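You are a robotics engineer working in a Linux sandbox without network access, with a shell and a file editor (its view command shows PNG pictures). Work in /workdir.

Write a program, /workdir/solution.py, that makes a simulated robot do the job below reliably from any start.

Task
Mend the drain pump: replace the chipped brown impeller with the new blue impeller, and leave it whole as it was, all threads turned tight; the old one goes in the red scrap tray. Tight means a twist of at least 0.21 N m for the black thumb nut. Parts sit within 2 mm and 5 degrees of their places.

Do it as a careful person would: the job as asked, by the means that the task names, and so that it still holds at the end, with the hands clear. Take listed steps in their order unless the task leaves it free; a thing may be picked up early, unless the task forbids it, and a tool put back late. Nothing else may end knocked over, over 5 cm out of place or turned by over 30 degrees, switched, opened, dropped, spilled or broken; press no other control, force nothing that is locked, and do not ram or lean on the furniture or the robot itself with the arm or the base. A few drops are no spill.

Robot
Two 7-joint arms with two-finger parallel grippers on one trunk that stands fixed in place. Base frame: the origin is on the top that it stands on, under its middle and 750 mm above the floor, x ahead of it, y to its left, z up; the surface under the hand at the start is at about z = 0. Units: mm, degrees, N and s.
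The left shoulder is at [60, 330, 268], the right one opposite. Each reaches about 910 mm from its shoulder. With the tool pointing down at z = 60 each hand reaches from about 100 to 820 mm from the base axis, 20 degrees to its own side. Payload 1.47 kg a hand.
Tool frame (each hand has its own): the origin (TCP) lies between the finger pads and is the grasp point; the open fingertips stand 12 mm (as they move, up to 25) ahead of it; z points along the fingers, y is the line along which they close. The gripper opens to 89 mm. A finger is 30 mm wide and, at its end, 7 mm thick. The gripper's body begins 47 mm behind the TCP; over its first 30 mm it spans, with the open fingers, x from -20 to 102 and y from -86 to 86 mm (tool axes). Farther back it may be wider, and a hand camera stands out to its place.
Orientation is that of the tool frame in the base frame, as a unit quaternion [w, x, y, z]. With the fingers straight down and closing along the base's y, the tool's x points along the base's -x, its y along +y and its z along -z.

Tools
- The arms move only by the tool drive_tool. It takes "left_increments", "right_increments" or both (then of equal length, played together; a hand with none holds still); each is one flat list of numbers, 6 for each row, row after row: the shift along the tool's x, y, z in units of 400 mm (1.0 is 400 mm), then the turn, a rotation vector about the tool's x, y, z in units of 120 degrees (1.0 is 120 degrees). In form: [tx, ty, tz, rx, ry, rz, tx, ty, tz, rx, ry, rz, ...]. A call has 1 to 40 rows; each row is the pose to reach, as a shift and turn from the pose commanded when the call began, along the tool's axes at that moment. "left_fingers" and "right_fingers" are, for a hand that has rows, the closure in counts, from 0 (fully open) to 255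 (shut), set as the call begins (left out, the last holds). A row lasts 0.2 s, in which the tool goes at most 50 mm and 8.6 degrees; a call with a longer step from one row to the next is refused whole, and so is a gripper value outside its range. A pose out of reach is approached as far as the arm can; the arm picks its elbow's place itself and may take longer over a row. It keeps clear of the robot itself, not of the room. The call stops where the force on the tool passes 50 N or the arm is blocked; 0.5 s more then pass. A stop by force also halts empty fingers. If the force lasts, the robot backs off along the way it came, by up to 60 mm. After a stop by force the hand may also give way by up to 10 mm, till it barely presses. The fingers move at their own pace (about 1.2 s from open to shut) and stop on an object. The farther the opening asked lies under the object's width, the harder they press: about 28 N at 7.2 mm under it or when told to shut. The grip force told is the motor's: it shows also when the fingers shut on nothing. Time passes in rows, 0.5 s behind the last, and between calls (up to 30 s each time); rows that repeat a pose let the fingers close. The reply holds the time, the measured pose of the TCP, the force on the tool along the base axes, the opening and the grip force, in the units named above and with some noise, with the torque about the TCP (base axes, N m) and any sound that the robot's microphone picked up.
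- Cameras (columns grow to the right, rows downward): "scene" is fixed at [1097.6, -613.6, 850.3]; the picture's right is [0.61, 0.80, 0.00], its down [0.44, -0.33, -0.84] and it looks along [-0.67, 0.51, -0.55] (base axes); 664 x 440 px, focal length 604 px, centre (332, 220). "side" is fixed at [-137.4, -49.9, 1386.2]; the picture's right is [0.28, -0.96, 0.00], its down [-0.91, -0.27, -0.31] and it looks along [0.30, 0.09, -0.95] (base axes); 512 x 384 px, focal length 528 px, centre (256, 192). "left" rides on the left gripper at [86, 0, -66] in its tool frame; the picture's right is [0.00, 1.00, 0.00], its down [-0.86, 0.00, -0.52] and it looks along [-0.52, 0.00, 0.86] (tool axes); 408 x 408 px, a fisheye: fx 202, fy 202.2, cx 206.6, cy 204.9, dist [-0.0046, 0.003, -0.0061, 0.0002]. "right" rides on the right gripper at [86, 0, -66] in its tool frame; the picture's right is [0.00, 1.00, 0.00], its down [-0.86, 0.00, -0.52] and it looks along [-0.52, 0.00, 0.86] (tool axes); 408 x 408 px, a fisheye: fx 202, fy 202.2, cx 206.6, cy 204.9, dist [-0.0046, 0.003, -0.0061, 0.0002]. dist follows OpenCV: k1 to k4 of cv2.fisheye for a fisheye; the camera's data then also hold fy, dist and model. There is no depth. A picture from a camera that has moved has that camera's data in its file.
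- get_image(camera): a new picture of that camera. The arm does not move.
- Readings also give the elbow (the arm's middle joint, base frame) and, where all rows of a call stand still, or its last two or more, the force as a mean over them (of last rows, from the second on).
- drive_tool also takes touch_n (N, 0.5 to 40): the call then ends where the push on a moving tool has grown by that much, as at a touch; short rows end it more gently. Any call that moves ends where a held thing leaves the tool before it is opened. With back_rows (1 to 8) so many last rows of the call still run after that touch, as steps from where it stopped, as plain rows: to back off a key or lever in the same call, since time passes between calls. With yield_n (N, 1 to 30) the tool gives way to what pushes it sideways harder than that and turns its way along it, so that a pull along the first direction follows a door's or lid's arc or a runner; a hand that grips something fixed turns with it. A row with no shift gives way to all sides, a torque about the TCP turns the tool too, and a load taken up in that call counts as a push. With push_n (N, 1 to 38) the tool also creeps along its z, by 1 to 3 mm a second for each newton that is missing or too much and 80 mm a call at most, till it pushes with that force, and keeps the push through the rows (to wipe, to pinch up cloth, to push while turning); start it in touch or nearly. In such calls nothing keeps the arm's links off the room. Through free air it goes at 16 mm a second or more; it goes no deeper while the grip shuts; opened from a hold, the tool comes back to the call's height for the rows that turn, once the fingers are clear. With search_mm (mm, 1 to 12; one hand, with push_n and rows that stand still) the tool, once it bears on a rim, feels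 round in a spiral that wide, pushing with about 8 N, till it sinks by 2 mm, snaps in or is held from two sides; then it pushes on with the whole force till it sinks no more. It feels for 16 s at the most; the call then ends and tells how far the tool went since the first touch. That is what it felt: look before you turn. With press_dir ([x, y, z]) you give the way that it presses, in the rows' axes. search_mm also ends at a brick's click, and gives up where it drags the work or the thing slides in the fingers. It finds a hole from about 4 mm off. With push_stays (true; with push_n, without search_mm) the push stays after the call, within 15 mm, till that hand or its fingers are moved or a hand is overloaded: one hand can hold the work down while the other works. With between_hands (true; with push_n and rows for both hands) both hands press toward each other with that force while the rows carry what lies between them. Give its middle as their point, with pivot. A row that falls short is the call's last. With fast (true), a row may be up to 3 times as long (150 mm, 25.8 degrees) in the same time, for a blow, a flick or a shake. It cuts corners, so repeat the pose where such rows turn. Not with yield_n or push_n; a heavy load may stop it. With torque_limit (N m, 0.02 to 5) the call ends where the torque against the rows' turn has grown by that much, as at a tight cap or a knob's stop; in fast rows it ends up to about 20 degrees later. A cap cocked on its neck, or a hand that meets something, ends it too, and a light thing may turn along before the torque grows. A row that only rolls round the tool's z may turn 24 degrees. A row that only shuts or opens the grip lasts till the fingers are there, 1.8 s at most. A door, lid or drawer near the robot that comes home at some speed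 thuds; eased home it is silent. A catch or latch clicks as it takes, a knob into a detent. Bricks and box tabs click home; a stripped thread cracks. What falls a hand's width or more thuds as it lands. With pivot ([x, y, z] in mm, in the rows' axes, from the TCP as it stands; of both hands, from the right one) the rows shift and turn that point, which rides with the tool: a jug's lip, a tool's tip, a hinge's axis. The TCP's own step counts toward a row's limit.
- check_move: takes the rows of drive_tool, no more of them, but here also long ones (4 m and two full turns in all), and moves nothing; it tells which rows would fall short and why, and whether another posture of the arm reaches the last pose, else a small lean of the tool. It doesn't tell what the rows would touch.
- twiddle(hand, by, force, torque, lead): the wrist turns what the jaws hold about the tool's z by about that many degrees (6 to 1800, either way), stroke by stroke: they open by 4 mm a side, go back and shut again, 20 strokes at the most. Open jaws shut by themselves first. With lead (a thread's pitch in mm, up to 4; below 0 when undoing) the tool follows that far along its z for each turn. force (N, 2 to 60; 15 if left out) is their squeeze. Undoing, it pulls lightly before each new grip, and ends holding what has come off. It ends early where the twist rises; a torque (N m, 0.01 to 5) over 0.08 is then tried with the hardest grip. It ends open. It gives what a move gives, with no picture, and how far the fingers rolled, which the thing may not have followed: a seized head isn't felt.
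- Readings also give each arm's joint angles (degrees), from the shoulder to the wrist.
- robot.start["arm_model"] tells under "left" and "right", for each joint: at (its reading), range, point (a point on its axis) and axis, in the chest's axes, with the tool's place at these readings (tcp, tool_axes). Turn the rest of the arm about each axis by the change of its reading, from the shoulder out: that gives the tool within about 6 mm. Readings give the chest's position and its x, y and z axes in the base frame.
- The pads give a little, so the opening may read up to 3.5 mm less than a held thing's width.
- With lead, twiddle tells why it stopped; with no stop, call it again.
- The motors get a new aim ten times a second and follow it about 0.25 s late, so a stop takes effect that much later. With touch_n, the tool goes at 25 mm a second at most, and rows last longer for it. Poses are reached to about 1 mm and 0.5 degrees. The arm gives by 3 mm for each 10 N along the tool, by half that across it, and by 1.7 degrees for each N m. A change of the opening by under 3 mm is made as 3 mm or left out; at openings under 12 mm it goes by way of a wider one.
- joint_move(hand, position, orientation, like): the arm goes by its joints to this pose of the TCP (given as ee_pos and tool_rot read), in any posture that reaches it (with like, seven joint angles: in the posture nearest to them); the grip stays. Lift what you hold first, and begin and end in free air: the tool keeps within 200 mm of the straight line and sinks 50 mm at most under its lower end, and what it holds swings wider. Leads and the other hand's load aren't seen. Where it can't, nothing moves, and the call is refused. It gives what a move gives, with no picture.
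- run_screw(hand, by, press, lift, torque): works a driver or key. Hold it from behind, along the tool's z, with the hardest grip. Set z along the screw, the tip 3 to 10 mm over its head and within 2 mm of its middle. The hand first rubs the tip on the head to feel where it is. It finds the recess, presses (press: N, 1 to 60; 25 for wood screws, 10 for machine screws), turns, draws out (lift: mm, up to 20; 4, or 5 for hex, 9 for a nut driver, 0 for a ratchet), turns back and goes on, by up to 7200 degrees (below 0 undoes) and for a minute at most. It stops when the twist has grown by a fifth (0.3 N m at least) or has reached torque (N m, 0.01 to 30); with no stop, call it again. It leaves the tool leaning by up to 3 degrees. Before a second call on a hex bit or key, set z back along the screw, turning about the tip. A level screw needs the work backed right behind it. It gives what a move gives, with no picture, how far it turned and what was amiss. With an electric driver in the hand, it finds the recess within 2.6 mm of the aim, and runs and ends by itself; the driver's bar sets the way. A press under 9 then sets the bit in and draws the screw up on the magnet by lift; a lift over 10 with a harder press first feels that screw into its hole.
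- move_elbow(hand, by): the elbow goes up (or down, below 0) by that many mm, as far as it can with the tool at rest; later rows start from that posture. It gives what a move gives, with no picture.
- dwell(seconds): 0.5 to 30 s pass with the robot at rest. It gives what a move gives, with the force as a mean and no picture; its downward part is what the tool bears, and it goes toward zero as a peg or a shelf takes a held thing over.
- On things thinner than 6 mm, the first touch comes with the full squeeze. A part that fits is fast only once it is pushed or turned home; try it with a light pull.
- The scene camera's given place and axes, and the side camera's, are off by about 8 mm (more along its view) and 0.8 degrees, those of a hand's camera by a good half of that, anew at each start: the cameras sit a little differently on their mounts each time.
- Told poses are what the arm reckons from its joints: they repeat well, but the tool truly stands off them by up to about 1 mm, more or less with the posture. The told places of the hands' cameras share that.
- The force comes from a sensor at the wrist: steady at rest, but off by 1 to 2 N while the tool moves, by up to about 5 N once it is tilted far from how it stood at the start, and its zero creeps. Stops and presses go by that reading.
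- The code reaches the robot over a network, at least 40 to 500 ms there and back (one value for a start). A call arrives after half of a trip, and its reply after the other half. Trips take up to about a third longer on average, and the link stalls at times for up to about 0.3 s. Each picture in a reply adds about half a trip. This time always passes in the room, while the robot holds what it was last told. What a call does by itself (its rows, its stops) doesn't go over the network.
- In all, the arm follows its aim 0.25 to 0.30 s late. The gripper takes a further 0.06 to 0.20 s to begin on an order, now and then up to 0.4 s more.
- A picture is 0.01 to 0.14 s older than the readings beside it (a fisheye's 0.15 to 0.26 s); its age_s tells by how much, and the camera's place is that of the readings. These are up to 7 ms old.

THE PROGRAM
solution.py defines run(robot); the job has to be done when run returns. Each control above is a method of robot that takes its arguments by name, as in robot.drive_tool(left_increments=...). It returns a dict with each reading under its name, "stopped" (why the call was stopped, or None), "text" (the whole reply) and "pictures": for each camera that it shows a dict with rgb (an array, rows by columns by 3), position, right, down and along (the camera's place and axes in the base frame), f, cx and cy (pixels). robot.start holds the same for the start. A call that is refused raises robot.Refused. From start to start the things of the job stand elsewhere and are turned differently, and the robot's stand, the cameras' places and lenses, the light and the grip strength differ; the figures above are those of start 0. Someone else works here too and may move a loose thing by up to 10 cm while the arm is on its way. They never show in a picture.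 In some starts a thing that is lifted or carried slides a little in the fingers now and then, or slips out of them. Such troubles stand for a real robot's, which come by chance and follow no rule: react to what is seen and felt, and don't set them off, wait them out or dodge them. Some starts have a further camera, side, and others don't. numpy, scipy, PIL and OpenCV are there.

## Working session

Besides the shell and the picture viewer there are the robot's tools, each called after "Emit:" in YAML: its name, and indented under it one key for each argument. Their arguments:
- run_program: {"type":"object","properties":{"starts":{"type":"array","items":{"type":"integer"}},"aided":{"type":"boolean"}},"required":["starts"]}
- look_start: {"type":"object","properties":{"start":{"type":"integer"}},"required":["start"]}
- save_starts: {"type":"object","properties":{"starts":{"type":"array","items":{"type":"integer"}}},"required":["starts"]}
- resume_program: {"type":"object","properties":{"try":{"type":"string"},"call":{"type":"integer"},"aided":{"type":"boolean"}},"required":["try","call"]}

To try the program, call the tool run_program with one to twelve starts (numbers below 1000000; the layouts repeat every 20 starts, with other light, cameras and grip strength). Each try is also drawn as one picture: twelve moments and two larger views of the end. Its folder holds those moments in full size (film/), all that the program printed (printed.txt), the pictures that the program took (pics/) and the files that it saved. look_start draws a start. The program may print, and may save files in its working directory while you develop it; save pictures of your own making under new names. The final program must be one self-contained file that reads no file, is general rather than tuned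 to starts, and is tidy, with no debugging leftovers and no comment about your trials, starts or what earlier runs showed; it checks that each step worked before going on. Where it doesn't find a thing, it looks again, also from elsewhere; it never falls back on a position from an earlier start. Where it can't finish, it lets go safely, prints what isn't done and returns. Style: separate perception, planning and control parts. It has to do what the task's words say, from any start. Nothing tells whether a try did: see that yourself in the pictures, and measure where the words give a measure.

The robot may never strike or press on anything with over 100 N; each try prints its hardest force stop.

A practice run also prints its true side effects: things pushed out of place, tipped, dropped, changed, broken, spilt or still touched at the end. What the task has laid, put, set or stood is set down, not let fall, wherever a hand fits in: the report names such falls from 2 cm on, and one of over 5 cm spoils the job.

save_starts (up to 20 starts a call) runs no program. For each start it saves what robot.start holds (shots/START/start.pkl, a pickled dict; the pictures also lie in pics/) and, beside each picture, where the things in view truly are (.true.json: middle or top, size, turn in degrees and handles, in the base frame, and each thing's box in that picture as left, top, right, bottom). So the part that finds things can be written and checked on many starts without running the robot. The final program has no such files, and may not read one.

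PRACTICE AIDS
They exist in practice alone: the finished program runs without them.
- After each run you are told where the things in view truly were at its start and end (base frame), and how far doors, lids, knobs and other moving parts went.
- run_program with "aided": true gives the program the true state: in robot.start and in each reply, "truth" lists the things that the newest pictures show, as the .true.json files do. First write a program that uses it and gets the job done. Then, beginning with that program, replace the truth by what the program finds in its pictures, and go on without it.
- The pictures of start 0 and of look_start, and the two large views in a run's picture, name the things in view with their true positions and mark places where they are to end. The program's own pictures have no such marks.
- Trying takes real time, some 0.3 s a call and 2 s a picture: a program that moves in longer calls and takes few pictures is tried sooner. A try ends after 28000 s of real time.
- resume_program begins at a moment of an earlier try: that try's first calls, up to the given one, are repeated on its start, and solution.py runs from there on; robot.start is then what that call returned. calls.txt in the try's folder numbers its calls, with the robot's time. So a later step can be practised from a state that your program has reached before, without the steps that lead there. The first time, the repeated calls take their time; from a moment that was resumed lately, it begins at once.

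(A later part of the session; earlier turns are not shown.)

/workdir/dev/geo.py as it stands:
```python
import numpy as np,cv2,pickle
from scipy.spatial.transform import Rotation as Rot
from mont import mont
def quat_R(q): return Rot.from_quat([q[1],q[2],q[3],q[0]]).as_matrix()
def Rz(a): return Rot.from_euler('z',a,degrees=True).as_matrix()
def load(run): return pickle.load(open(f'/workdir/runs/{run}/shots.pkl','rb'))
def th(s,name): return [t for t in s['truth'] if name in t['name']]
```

View /workdir/start0/pics/000_scene.png

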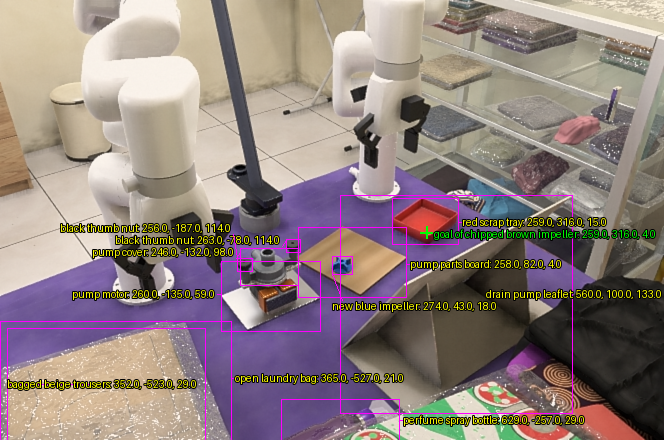

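```bash
cd /workdir; cat dev/m1.py dev/m2.py dev/m3.py dev/mont.py dev/lay.py dev/col.py; cat dev/layouts.json; cat dev/dims.json; cat dev/e8.py; cat dev/ik.py; ls shots/0 shots/0/pics; cat runs/009_start22/log.txt | cut -c1-260 | head -120
```

```text
import sys
from geo import *
run=sys.argv[1]; a=int(sys.argv[2]); b=int(sys.argv[3])
S=[s for s in load(run) if s['cam']=='left']
print(len(S))
ims=[]
for i,s in list(enumerate(S))[a:b]:
    im=s['pic']['rgb'].copy(); cv2.putText(im,f"{i} {s['tag']}",(3,14),0,0.5,(255,255,0),1); ims.append(im)
mont(ims,4,'/workdir/v/m.png')
from geo import *
S=[s for s in load('003_start0') if s['cam'] in('right','left')]
ims=[]
for i,s in enumerate(S):
    im=s['pic']['rgb'].copy(); cv2.putText(im,f"{i} {s['tag']}",(3,14),0,0.5,(255,255,0),1); ims.append(im)
mont(ims,4,'/workdir/v/m.png',1)
print({k:v for k,v in S[0]['pic'].items() if k!='rgb'})
for r in('009_start4','009_start22','009_start8'):
    s=[s for s in load(r) if s['cam']=='left'][2]; print({k:v for k,v in s['pic'].items() if k!='rgb'})
print(s['truth'][:3]); print(s['read'].keys())
from P import *
S=load('009_start4'); T=[s['tag'] for s in S]; i=T.index('cover_grip2')
S2=load('009_start25'); T2=[s['tag'] for s in S2]; j=T2.index('nut_low')
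L=S[i-1:i+3]+S2[j-1:j+3]
mont([s['pic']['rgb'] for s in L],4,'/workdir/v/m.png')
import sys,pickle,cv2,numpy as np
def mont(ims,cols,out,scale=1):
    ims=[cv2.resize(i,None,fx=scale,fy=scale,interpolation=cv2.INTER_CUBIC) for i in ims]
    h=max(i.shape[0] for i in ims);w=max(i.shape[1] for i in ims)
    rows=(len(ims)+cols-1)//cols
    M=np.zeros((rows*h,cols*w,3),np.uint8)
    for k,i in enumerate(ims): M[k//cols*h:k//cols*h+i.shape[0],k%cols*w:k%cols*w+i.shape[1]]=i
    cv2.imwrite(out,M[...,::-1])
import json,glob,numpy as np,pickle
for s in range(20):
    T={}
    for f in glob.glob(f'/workdir/shots/{s}/pics/*.true.json'):
        d=json.load(open(f)); d=d if isinstance(d,list) else d.get('things',d)
        for t in d: T.setdefault(t['name'],t)
    g=lambda n:[t for k,t in T.items() if n in k]
    m=g('motor')[0]; c=np.array(m['centre'][:2]); d=c-[60,-330]
    st=pickle.load(open(f'/workdir/shots/{s}/start.pkl','rb'))
    print(s,'pump',c,m['yaw'],'rdist %.0f az %.0f'%(np.hypot(*d),np.degrees(np.arctan2(d[1],d[0]))),'|',' '.join('%s %s %s %d'%(n,g(n)[0]['centre'][:2],g(n)[0]['size'][:2] if n in('leaflet',) else '',g(n)[0]['yaw']) for n in('board','red scrap','blue','trous','leaflet') if g(n)),st['left_ee_pos'],st['right_ee_pos'])
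print(T.keys())
from P import *
import json
def hsv(c):
    h,s,v=cv2.cvtColor(np.float32([[c]])/255,cv2.COLOR_RGB2HSV)[0,0]; return '%3.0f %.2f %3.0f'%(h,s,v*255)
for k in range(20):
    st=pickle.load(open(f'/workdir/shots/{k}/start.pkl','rb')); v=View(st['pictures']['left'],toolpose(st),88.8,np.zeros(7))
    T={}
    for f in glob.glob(f'/workdir/shots/{k}/pics/*.true.json'):
        d=json.load(open(f)); d=d if isinstance(d,list) else d.get('things',d)
        for t in d: T.setdefault(t['name'],t)
    def at(p):
        p=np.array([p],float)
        if not v.shows(p)[0]: return '     -      '
        x,y=np.rint(v.project(p)[0]).astype(int); return hsv(np.median(v.rgb[y-2:y+3,x-2:x+3].reshape(-1,3),0))
    o=[at([380,-60,0]) if 0 else '']
    H=cv2.cvtColor(np.float32(v.smooth)/255,cv2.COLOR_RGB2HSV); m=(H[...,0]>235)&(H[...,0]<285)&(H[...,1]>0.25)&(H[...,2]>0.15); m[300:]=0
    o.append('table '+hsv(np.median(v.rgb[m],0))); o.append('white '+hsv(np.median(v.rgb[350:390,170:240].reshape(-1,3),0)))
    for n,key in(('blue','new blue impeller'),('board','pump parts board'),('tray','red scrap tray'),('nut','black thumb nut')):
        o.append(n+' '+(at(T[key]['centre']) if key in T else '     -      '))
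    m=T['pump motor']; P=standing(*m['centre'][:2],0,m['yaw']); o.append('coil '+at(apply(P,[22,42,52]))); o.append('cov '+at(apply(P,[0,-22,98])))
    print('%2d'%k,' | '.join(o))
[[260, -135, -94], [218, -201, -35], [288, -138, -45], [328, -230, -144], [225, -263, -98], [246, -156, -26], [223, -248, -73], [179, -165, -89], [162, -151, -141], [337, -180, -121], [334, -239, -103], [276, -202, -110], [283, -192, -76], [238, -147, -142], [355, -180, -80], [250, -139, -138], [217, -235, -59], [349, -165, -56], [316, -129, -67], [268, -219, -102]]{"px": 84.89393219324644, "py": 59.89241851842526, "pz": 7.660781313087189, "deck": 36.7652885180246, "deckz": 72.05597949062057, "deckb": 66, "ri": 28.512548680949013, "ro": 31.757289357259854, "ringz": 72.73948784575124, "stud": 2.514522287113617, "sx0": 52.10923209732601, "sx1": -58.112850012358784, "studz": 117.88668489553173, "rf": 34, "zf": 4, "rb": 31.147616426799143, "zb": 22.760729382226398, "rc": 28.091886915155968, "zc": 25.9262440642501, "rt": 13.624404871898946, "zt": 52.233169725721595, "rh": 10.786041698849909, "ro_": 9.910777491594537, "zo": 13.21697362671499, "lo": 56.88517337572597, "rs": 8.896341816385908, "zs": 34.09164616331687, "rsh": 2.87024003864056, "rn": 13.684342075767427, "zn0": 7.559424131667519, "zn1": 16.511459315351836, "rnh": 3.12269623304072, "rcol": 7.0, "rd": 22.87114771842168, "zd": 3.1121565087585004, "rhub": 9.294425374352263, "zh": 19.065385354092463, "bore": 3.984445273909846, "vt": 1.4699185182468342, "vr": 22.624796438511872, "vz": 19.214677049833675, "shaft": 3.195461848761499, "shaftz": 87.74751366016447, "bx0": -69.53303135162741, "bx1": 63.66281516194411, "by": 11.777340444292818}import re
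from scipy.optimize import least_squares
LAY=[[260, -135, -94], [218, -201, -35], [288, -138, -45], [328, -230, -144], [225, -263, -98], [246, -156, -26], [223, -248, -73], [179, -165, -89], [162, -151, -141], [337, -180, -121], [334, -239, -103], [276, -202, -110], [283, -192, -76], [238, -147, -142], [355, -180, -80], [250, -139, -138], [217, -235, -59], [349, -165, -56], [316, -129, -67], [268, -219, -102],[170,-260,-125],[175,-250,-150],[170,-255,-30],[360,-260,-130]]
CH=np.array([0,0,268.])
def chain(m,q):
    T=np.eye(3);t=np.zeros(3);pts=[]
    for i in range(7):
        a=np.array(m['axis'][i]);a=a/np.linalg.norm(a);o=np.array(m['point'][i])
        pts.append(T@o+t+CH)
        Q=Rot.from_rotvec(a*(q[i]-m['at'][i]),degrees=True).as_matrix()
        t=t+T@(o-Q@o);T=T@Q
    return T@m['tcp']+t+CH,T@np.array(m['tool_axes']).T,np.array(pts)
def swivel(pts):
    u=pts[5]-pts[1]; u/=np.linalg.norm(u); r=np.cross(u,[0,0,1]); r/=np.linalg.norm(r); up=np.cross(r,u); e=pts[3]-pts[1]
    return np.degrees(np.arctan2(e@r,e@up))
def ik(m,p,R,seed,sw):
    rg=np.array(m['range'])
    def f(q):
        P,Q,pts=chain(m,q); return np.r_[P-p,Rot.from_matrix(R.T@Q).as_rotvec(degrees=True)*3,0.2*(swivel(pts)-sw)]
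    r=least_squares(f,seed,bounds=(rg[:,0]+8,rg[:,1]-8),max_nfev=60); return r.x,np.linalg.norm(r.fun[:6])
def rows_for(b,h,poses):
    p0,R0=b.pose(h)
    return [float(x) for q,Q in poses for x in np.r_[R0.T@(q-p0)/400,Rot.from_matrix(R0.T@Q).as_rotvec(degrees=True)/120]]
def run(robot):
    b=Bot(robot,400,900); m=robot.start['arm_model']['right']
    k=[386.2,462.3,378.0,319.0,461.9,386.0].index(robot.start['left_ee_pos'][0])
    b.move('left',[330,140,340],down(0),fingers=counts(56))
    b.move('right',[400,-500,330],down(0),fingers=counts(12))
    for fam,seed in (('std',[-80,30,70,130,0,70,60]),('flip',[100,-30,-100,130,0,70,60])):
      for x,y,yaw in LAY[k::6]:
        c=np.array([x,y,0.]); opts=[]
        for sx,base in((52.5,yaw),(-57.5,yaw+180)):
            rel=np.clip(wrap(-35-base),-48,48); opts.append((abs(wrap(base+rel+35)),sx,wrap(base+rel),rel,base))
        _,sx,phi,rel,base=min(opts); t=45
        R=Rz(phi)@Ry(t)@down(180); P=c+Rz(yaw)@[sx,0,72]-R@[15,0,25]
        j=np.clip(wrap(base-bearing('left',c)-180),-168,168); yl=j+bearing('left',c)+180
        b.move('left',[330,140,340],down(j+bearing('left',[330,140])+180))
        for sw in (25,50):
            S=P+[0,0,150]+Rz(phi)@[30,0,0]
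            q,e=ik(m,S,R,np.array(seed,float),sw); qq=Rot.from_matrix(R).as_quat()
            try:
                r=b.call('joint_move',hand='right',position=S.tolist(),orientation=np.roll(qq,1).tolist(),like=q.tolist())
                rp=[(P+[0,0,60]+Rz(phi)@[10,0,0],R),(P,R),(P,R),(P,R),(P,R)]
                lp=[b.pose('left')]*2+[(c+[0,0,z],down(yl)) for z in(230,150,99)]
                r=b.call('check_move',left_increments=rows_for(b,'left',lp),right_increments=rows_for(b,'right',rp))
                print(fam,sw,x,y,yaw,'phi',phi,'q',np.round(q),'e%.1f'%e,np.round(b.last['right_joint angles']),r['text'].replace('\n',' | ')[:400])
            except robot.Refused as e: print(fam,sw,x,y,yaw,'refused',e)
import numpy as np,pickle,json
from scipy.spatial.transform import Rotation as Rot
from scipy.optimize import least_squares
st=pickle.load(open('/workdir/shots/0/start.pkl','rb')); AM=st['arm_model']; CH=np.array([0,0,268.])
def Rz(a): return Rot.from_euler('z',a,degrees=True).as_matrix()
def Ry(a): return Rot.from_euler('y',a,degrees=True).as_matrix()
def down(y): return Rz(y)@np.diag([-1.,1,-1])
def wrap(a,p=360): return (a+p/2)%p-p/2
def fk(m,q):
    T=np.eye(3);t=np.zeros(3);pts=[];axs=[]
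    for i in range(7):
        a=np.array(m['axis'][i]);a=a/np.linalg.norm(a);o=np.array(m['point'][i])
        pts.append(T@o+t+CH);axs.append(T@a)
        Q=Rot.from_rotvec(a*(q[i]-m['at'][i]),degrees=True).as_matrix()
        t=t+T@(o-Q@o);T=T@Q
    return T@m['tcp']+t+CH,T@np.array(m['tool_axes']).T,np.array(pts),np.array(axs)
def ik(m,p,R,like,w=0.02):
    rg=np.array(m['range'])
    def f(q):
        P,Q,_,_=fk(m,q); return np.r_[P-p,Rot.from_matrix(R.T@Q).as_rotvec(degrees=True)*3,w*(q-like)*[5,1,1,0.1,1,0.1,0.1]]
    r=least_squares(f,np.clip(like,rg[:,0]+1,rg[:,1]-1),bounds=(rg[:,0],rg[:,1])); return r.x,np.linalg.norm(r.fun[:6])
if __name__=='__main__':
  np.set_printoptions(precision=0,suppress=True,linewidth=200)
  for x,y,yaw in json.load(open('layouts.json')):
    opts=[]
    for sx,base in((52.5,yaw),(-57.5,yaw+180)):
        rel=np.clip(wrap(-42-base),-45,45); opts.append((abs(wrap(base+rel+42)),sx,wrap(base+rel),rel))
    _,sx,phi,rel=min(opts); t=42
    R=Rz(phi)@Ry(t)@down(180); P=np.array([x,y,0])+Rz(yaw)@[sx,0,72]-R@[15,0,25]
    out=[]
    for like in([100,-40,-120,70,0,130,0],):
      for j7 in(-150,150):
        q,e=ik(AM['right'],P,R,np.array(like[:6]+[j7],float)); out.append((e,q))
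    e,q=min(out,key=lambda o:o[0]); print(x,y,yaw,'phi',phi,'rel',rel,q,'%.1f'%e,'elbow',fk(AM['right'],q)[2][3],'wrist',fk(AM['right'],q)[2][5])
shots/0:
pics
start.pkl

shots/0/pics:
000_left.json
000_left.png
000_left.true.json
000_right.json
000_right.png
000_right.true.json
000_scene.json
000_scene.png
000_scene.true.json
000_side.json
000_side.png
000_side.true.json
park [ 326.31973313 -754.65136886  346.26324066]
[108.2, -20.7, -162.6, 69.9, -2.9, 105.2, 2.0] [122.1, -468.3, 524.2] 
atnut #18 t 34.7 w36 [247.5, -97.0, 134.1] yaw -170.0 tilt -0.1 -0.0 F [0.2, 0.1, 0.2] T [-0.02, 0.03, 0.0] op 42.0 0.2 J7 77.3 
[250.0, -100.0]
fingers rolled: -800.0 | strokes: 5
 #19 t 99.5 w194 [246.8, -97.7, 136.5] yaw -90.2 tilt 0.4 0.2 F [0.2, -0.3, 0.2] T [0.04, 0.03, -0.01] op 40.8 0.0 J7 158.1 
fingers rolled: -890.0 | strokes: 6
 #20 t 176.1 w357 [246.8, -97.7, 139.4] yaw -100.1 tilt 0.1 0.1 F [-0.1, -0.4, -0.3] T [0.04, -0.01, -0.01] op 39.2 0.0 J7 148.6 
fingers rolled: -540.0 | strokes: 4 | stopped: it has come off its thread and is still held
 #21 t 221.7 w457 [246.7, -97.5, 145.4] yaw -100.3 tilt -0.4 -0.5 F [0.0, -0.4, -0.1] T [0.05, 0.02, -0.02] op 26.0 27.8 J7 148.6 it has come off its thread and is still held
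lift ck thumb nut [247, -97, 150] 13 0; ck thumb nut [325, -175, 114] -45 0
 #25 t 223.2 w462 [246.8, -97.9, 170.3] yaw -100.3 tilt -0.4 -0.5 F [0.0, -0.5, -0.2] T [0.07, 0.01, -0.01] op 26.0 28.3 J7 147.6 
low ck thumb nut [227, 46, 36] 13 0; ck thumb nut [325, -175, 114] -45 0
touch #30 t 231.2 w475 [227.3, 44.4, 36.5] yaw -100.3 tilt -0.4 -0.5 F [0.2, -0.5, 0.4] T [0.08, 0.04, 0.0] op 26.0 27.8 J7 138.1 stopped in row 12 (left hand): the force on the tool changed
atnut #39 t 242.1 w486 [325.1, -174.1, 134.0] yaw -169.9 tilt 0.0 -0.2 F [0.0, -0.7, -0.5] T [0.1, 0.01, 0.0] op 40.8 0.1 J7 81.5 
[280.0, -100.0]
fingers rolled: -800.0 | strokes: 5
 #40 t 305.7 w636 [324.7, -175.1, 135.6] yaw -89.7 tilt 0.2 0.5 F [0.0, -0.6, -0.1] T [0.07, 0.02, 0.0] op 40.8 0.1 J7 153.5 
fingers rolled: -730.0 | strokes: 5
 #41 t 368.5 w767 [324.6, -175.7, 138.8] yaw -79.2 tilt -0.3 -0.0 F [-0.1, -0.5, 0.0] T [0.07, -0.01, 0.0] op 39.2 0.0 J7 163.1 
fingers rolled: -720.0 | strokes: 5 | stopped: it has come off its thread and is still held
 #42 t 428.5 w866 [324.9, -175.0, 145.2] yaw -78.4 tilt 0.6 0.1 F [0.0, -0.4, 0.0] T [0.06, 0.0, -0.02] op 26.0 27.9 J7 163.9 it has come off its thread and is still held
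lift ck thumb nut [228, 45, 17] 13 0; ck thumb nut [325, -175, 151] 35 0
 #46 t 430.0 w871 [324.7, -174.5, 169.8] yaw -78.4 tilt 0.6 0.1 F [0.1, -0.4, -0.4] T [0.06, 0.01, -0.01] op 26.0 27.9 J7 163.9 
low ck thumb nut [228, 45, 17] 13 0; ck thumb nut [238, 104, 37] 35 0
touch #51 t 439.5 w882 [238.4, 103.3, 36.2] yaw -78.4 tilt 0.6 0.1 F [0.1, -0.5, 0.5] T [0.06, 0.02, 0.0] op 26.0 27.9 J7 155.4 stopped in row 13 (left hand): the force on the tool changed
CALL nuts off 57
closed #65 t 462.4 w900 [287.2, -136.8, 133.1] yaw 135.0 tilt 0.0 0.1 F [0.1, -0.1, 0.4] T [0.05, 0.03, -0.01] op 28.8 27.6 J7 18.2 
coverlift 134.9:[0.1, -0.4, -0.3] 136.9:[0.2, -0.3, -0.6] 138.6:[0.2, -0.2, -0.8] 140.8:[-0.6, -0.5, -0.5] 142.7:[-0.3, -0.3, -0.6] 144.4:[-0.2, -0.4, -0.9]
coverlift 156.9:[0.1, -0.3, -0.9] 169.4:[0.0, -0.3, -0.9] 181.3:[0.0, -0.2, -0.6] 193.3:[0.0, -0.4, -0.7]
 pump motor [288, -138, 59] -45 0; lue impeller [334, 47, 18] -136 0; pump cover [277, -145, 158] -45 0; ck thumb nut [228, 45, 17] 13 0; ck thumb nut [238, 103, 17] 34 0; own impeller [288, -138, 82] -45 0
low pump cover [442, -257, 46] -45 0
touch #83 t 489.0 w933 [453.0, -248.9, 61.2] yaw 135.0 tilt 0.0 0.1 F [-0.3, 0.4, 1.1] T [0.05, 0.07, -0.03] op 28.8 27.6 J7 9.9 stopped in row 12 (left hand): the force on the tool changed
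CALL cover off 93
atold #96 t 508.6 w948 [286.8, -137.7, 99.0] yaw 135.2 tilt 0.1 -0.0 F [0.1, -0.1, 0.0] T [0.0, 0.02, 0.0] op 60.0 0.1 J7 21.0 
closed #97 t 510.5 w950 [286.9, -137.5, 99.0] yaw 135.2 tilt 0.1 -0.0 F [0.1, 0.0, 0.3] T [-0.01, 0.0, -0.01] op 45.6 27.4 J7 21.1 
oldlift 99.0:[0.4, -0.9, -2.5] 99.0:[1.2, -2.5, -6.8] 99.4:[1.3, -2.8, -8.0] 100.4:[2.0, -3.5, -9.2] 102.0:[2.3, -2.3, -9.1] 103.3:[2.2, -2.4, -9.3] 105.0:[2.2, -2.4, -9.3] 107.5:[1.8, -1.2, -7.1] 111.9:[0.0, 0.7, -2.3] 114.4:[0.1, -0.2, -0.3] 114.9:[0.0, -0.2
 pump motor [288, -138, 59] -45 0; lue impeller [334, 47, 18] -136 0; pump cover [443, -257, 26] -45 0; ck thumb nut [228, 45, 17] 13 0; ck thumb nut [238, 103, 17] 34 0; own impeller [288, -138, 102] -45 0
low own impeller [255, 317, 32] -45 0
touch #122 t 544.0 w990 [255.3, 318.0, 31.1] yaw 135.1 tilt 0.1 -0.0 F [0.2, 0.0, 0.5] T [0.0, 0.02, -0.01] op 45.6 27.5 J7 0.8 stopped in row 11 (left hand): the force on the tool changed
CALL old out 132
closed #140 t 571.1 w1012 [333.1, 46.5, 35.6] yaw 133.9 tilt 0.1 -0.2 F [0.0, -0.3, 0.3] T [0.04, 0.01, 0.0] op 45.6 26.9 J7 42.7 
 pump motor [288, -138, 59] -45 0; lue impeller [288, -138, 107] -134 0; pump cover [443, -257, 26] -45 0; ck thumb nut [228, 45, 17] 13 0; ck thumb nut [238, 103, 17] 34 0; own impeller [256, 317, 14] -45 0
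 #148 t 581.1 w1022 [287.4, -138.0, 124.9] yaw 135.0 tilt -0.0 -0.1 F [0.1, -0.1, -0.1] T [0.01, 0.01, 0.0] op 45.6 26.8 J7 3.5 
CALL blue over 148
bluein 123.4:[0.1, -0.2, -0.2] 121.4:[0.1, 0.0, -0.2] 120.1:[0.2, 0.1, -0.2] 118.6:[0.1, 0.0, -0.3] 116.5:[0.0, -0.2, -0.4] 115.7:[0.1, -0.1, -0.2] 114.6:[0.1, -0.2, -0.2] 112.7:[-1.9, 1.1, 1.4] 112.7:[-1.4, 0.9, 2.5] 111.0:[-1.7, 1.3, 3.5] 110.6:[-2.4, 2.5, 6
 pump motor [288, -138, 59] -45 0; lue impeller [288, -138, 88] -134 0; pump cover [443, -257, 26] -45 0; ck thumb nut [228, 45, 17] 13 0; ck thumb nut [238, 103, 17] 34 0; own impeller [256, 317, 14] -45 0
the left tool went since the first touch: [-0.4, 0.7, -7.3] | stopped in row 5 (left hand): it sank and bears again, or is held from two sides; the commanded pose is now the measured one
 #166 t 614.4 w1058 [287.1, -137.4, 99.0] yaw 135.3 tilt -2.2 -1.6 F [-1.0, 0.7, 0.3] T [-0.04, -0.08, -0.01] op 45.6 26.9 J7 2.9 stopped in row 5 (left hand): it sank and bears again, or is
blue released pump motor [288, -138, 59] -45 0; lue impeller [288, -138, 82] -134 0; pump cover [443, -257, 26] -45 0; ck thumb nut [228, 45, 17] 13 0; ck thumb nut [238, 103, 17] 34 0; own impeller [256, 317, 14] -45 0
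closed #178 t 628.5 w1071 [455.2, -248.3, 61.5] yaw 135.0 tilt 0.2 0.2 F [-0.7, 0.3, 1.5] T [-0.01, 0.11, -0.03] op 28.8 28.3 J7 -2.1 
 pump motor [288, -138, 59] -45 0; lue impeller [288, -138, 82] -134 0; pump cover [277, -146, 148] -45 0; ck thumb nut [228, 45, 17] 13 0; ck thumb nut [238, 103, 17] 34 0; own impeller [256, 317, 14] -45 0
CALL cover over 186
coverin 181.6:[0.0, -0.5, -0.5] 180.2:[0.1, -0.2, -0.4] 177.9:[-0.1, -0.2, -0.7] 175.8:[-0.8, -0.1, -0.3] 173.7:[-0.5, -0.2, -0.3] 172.4:[-0.2, -0.3, -0.4] 170.2:[-0.1, -0.1, -0.7] 168.1:[-0.1, -0.3, -0.5] 165.7:[-0.1, -0.3, -0.5] 163.4:[-0.1, -0.2, -0.4] 162.
 pump motor [288, -138, 59] -45 0; lue impeller [288, -138, 82] -134 0; pump cover [277, -146, 98] -45 0; ck thumb nut [228, 45, 17] 13 0; ck thumb nut [238, 103, 17] 34 0; own impeller [256, 317, 14] -45 0
the left tool went since the first touch: [-2.1, 1.9, -1.7]
 #216 t 693.3 w1162 [285.6, -136.4, 132.0] yaw 134.7 tilt -1.0 -1.9 F [0.1, -0.7, 7.7] T [0.03, 0.13, 0.1] op 28.8 27.8 J7 8.2 
cover released pump motor [287, -137, 59] -46 0; lue impeller [287, -138, 82] -135 0; pump cover [275, -144, 98] -46 0; ck thumb nut [228, 45, 17] 13 0; ck thumb nut [238, 103, 17] 34 0; own impeller [256, 317, 14] -45 0
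closed #226 t 707.0 w1175 [228.0, 48.0, 33.6] yaw -170.2 tilt 0.7 -0.1 F [-0.2, -0.5, 0.1] T [0.07, 0.0, -0.01] op 28.0 28.4 J7 73.0 
 ck thumb nut [247, -97, 132] 14 1; ck thumb nut [238, 103, 17] 34 0
CALL nut over 234
nutin 149.2:[-0.1, -0.5, -0.3] 147.8:[-0.2, -0.4, 0.0] 146.8:[-0.4, -0.5, -0.1] 145.8:[-0.2, -0.5, -0.1] 144.7:[-0.1, -0.7, 0.0] 143.5:[-0.1, -0.7, 0.0] 142.9:[-0.1, -0.5, 1.0] 142.8:[-0.5, 0.4, 2.7] 142.7:[-0.9, 1.6, 4.9] None
fingers rolled: 1130.0 | strokes: 7
 #244 t 792.3 w1277 [245.9, -96.3, 134.3] yaw -39.8 tilt -0.3 -0.0 F [-0.2, -0.3, 0.1] T [0.05, -0.02, 0.0] op 41.6 0.2 J7 -150.3 
fingers rolled: 900.0 | strokes: 6
 #245 t 853.9 w1394 [246.0, -96.1, 131.6] yaw -40.1 tilt -0.3 0.8 F [-0.4, -0.2, 0.1] T [0.02, -0.06, 0.0] op 41.6 0.1 J7 -149.4 
fingers rolled: 158.0 | strokes: 3 | stopped: the twist at the wrist rose to the torque asked for
 #246 t 879.9 w1443 [246.9, -95.4, 131.4] yaw 19.3 tilt -0.1 0.5 F [-0.2, -0.2, 0.4] T [0.03, -0.04, 0.0] op 42.0 0.1 J7 -86.8 the twist at the wrist rose to the torque asked for
 pump motor [287, -137, 59] -46 0; lue impeller [287, -137, 82] -135 0; pump cover [275, -144, 98] -46 0; ck thumb nut [246, -96, 114] -3 0; ck thumb nut [238, 103, 17] 34 0; own impeller [256, 317, 14] -45 0
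closed #256 t 895.6 w1461 [237.5, 103.3, 36.2] yaw -169.7 tilt -0.1 0.1 F [-0.1, -0.2, 0.6] T [0.03, 0.0, -0.01] op 26.0 27.7 J7 26.1 
 ck thumb nut [246, -96, 114] -3 0; ck thumb nut [327, -175, 131] 34 0
CALL nut over 264
nutin 149.0:[-0.2, -0.5, 0.1] 148.0:[-0.2, -0.3, 0.1] 146.7:[-0.1, -0.3, 0.1] 146.2:[-0.1, -0.5, 1.0] 146.1:[-0.5, 0.1, 2.9] 146.1:[-1.0, 0.7, 4.6] 146.1:[-1.5, 1.1, 6.3] None
the left tool went since the first touch: [-4.2, 1.1, -6.1] | stopped in row 5 (left hand): it sank and bears again, or is held from two sides; the commanded pose is now the measured one
 #272 t 920.4 w1519 [321.9, -174.5, 140.0] yaw -169.7 tilt -0.3 -0.0 F [-0.1, -0.8, 1.5] T [0.05, -0.06, 0.01] op 26.0 27.8 J7 46.3 stopped in row 5 (left hand): it sank and bears again, or is
fingers rolled: 1120.0 | strokes: 7
 #273 t 985.5 w1657 [322.2, -174.1, 137.7] yaw -30.5 tilt 0.1 0.1 F [-0.4, -0.4, 0.2] T [0.05, -0.06, -0.01] op 39.2 0.0 J7 -167.0 
fingers rolled: 890.0 | strokes: 6
 #274 t 1050.4 w1778 [322.7, -174.4, 136.0] yaw -11.3 tilt 0.1 0.1 F [0.1, -0.7, 0.3] T [0.09, 0.01, -0.01] op 39.2 0.0 J7 -148.2 
fingers rolled: 154.0 | strokes: 3 | stopped: the twist at the wrist rose to the torque asked for
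 #275 t 1075.9 w1819 [323.5, -173.9, 135.5] yaw 38.8 tilt 0.4 -0.1 F [-0.1, -0.7, 0.4] T [0.08, -0.02, -0.02] op 39.2 0.1 J7 -103.4 the twist at the wrist rose to the torque asked for
 pump motor [287, -137, 59] -46 0; lue impeller [287, -137, 82] -135 0; pump cover [275, -144, 98] -46 0; ck thumb nut [246, -95, 114] -3 0; ck thumb nut [323, -174, 114] 16 0; own impeller [256, 317, 14] -45 0
```

```bash
cd /workdir/dev; python m1.py 009_start22 0 20; cp ../v/m.png ../v/m_a.png; python m1.py 009_start22 20 44; cp ../v/m.png ../v/m_b.png; python m1.py 009_start22 44 64
```

```text
57
57
57
```

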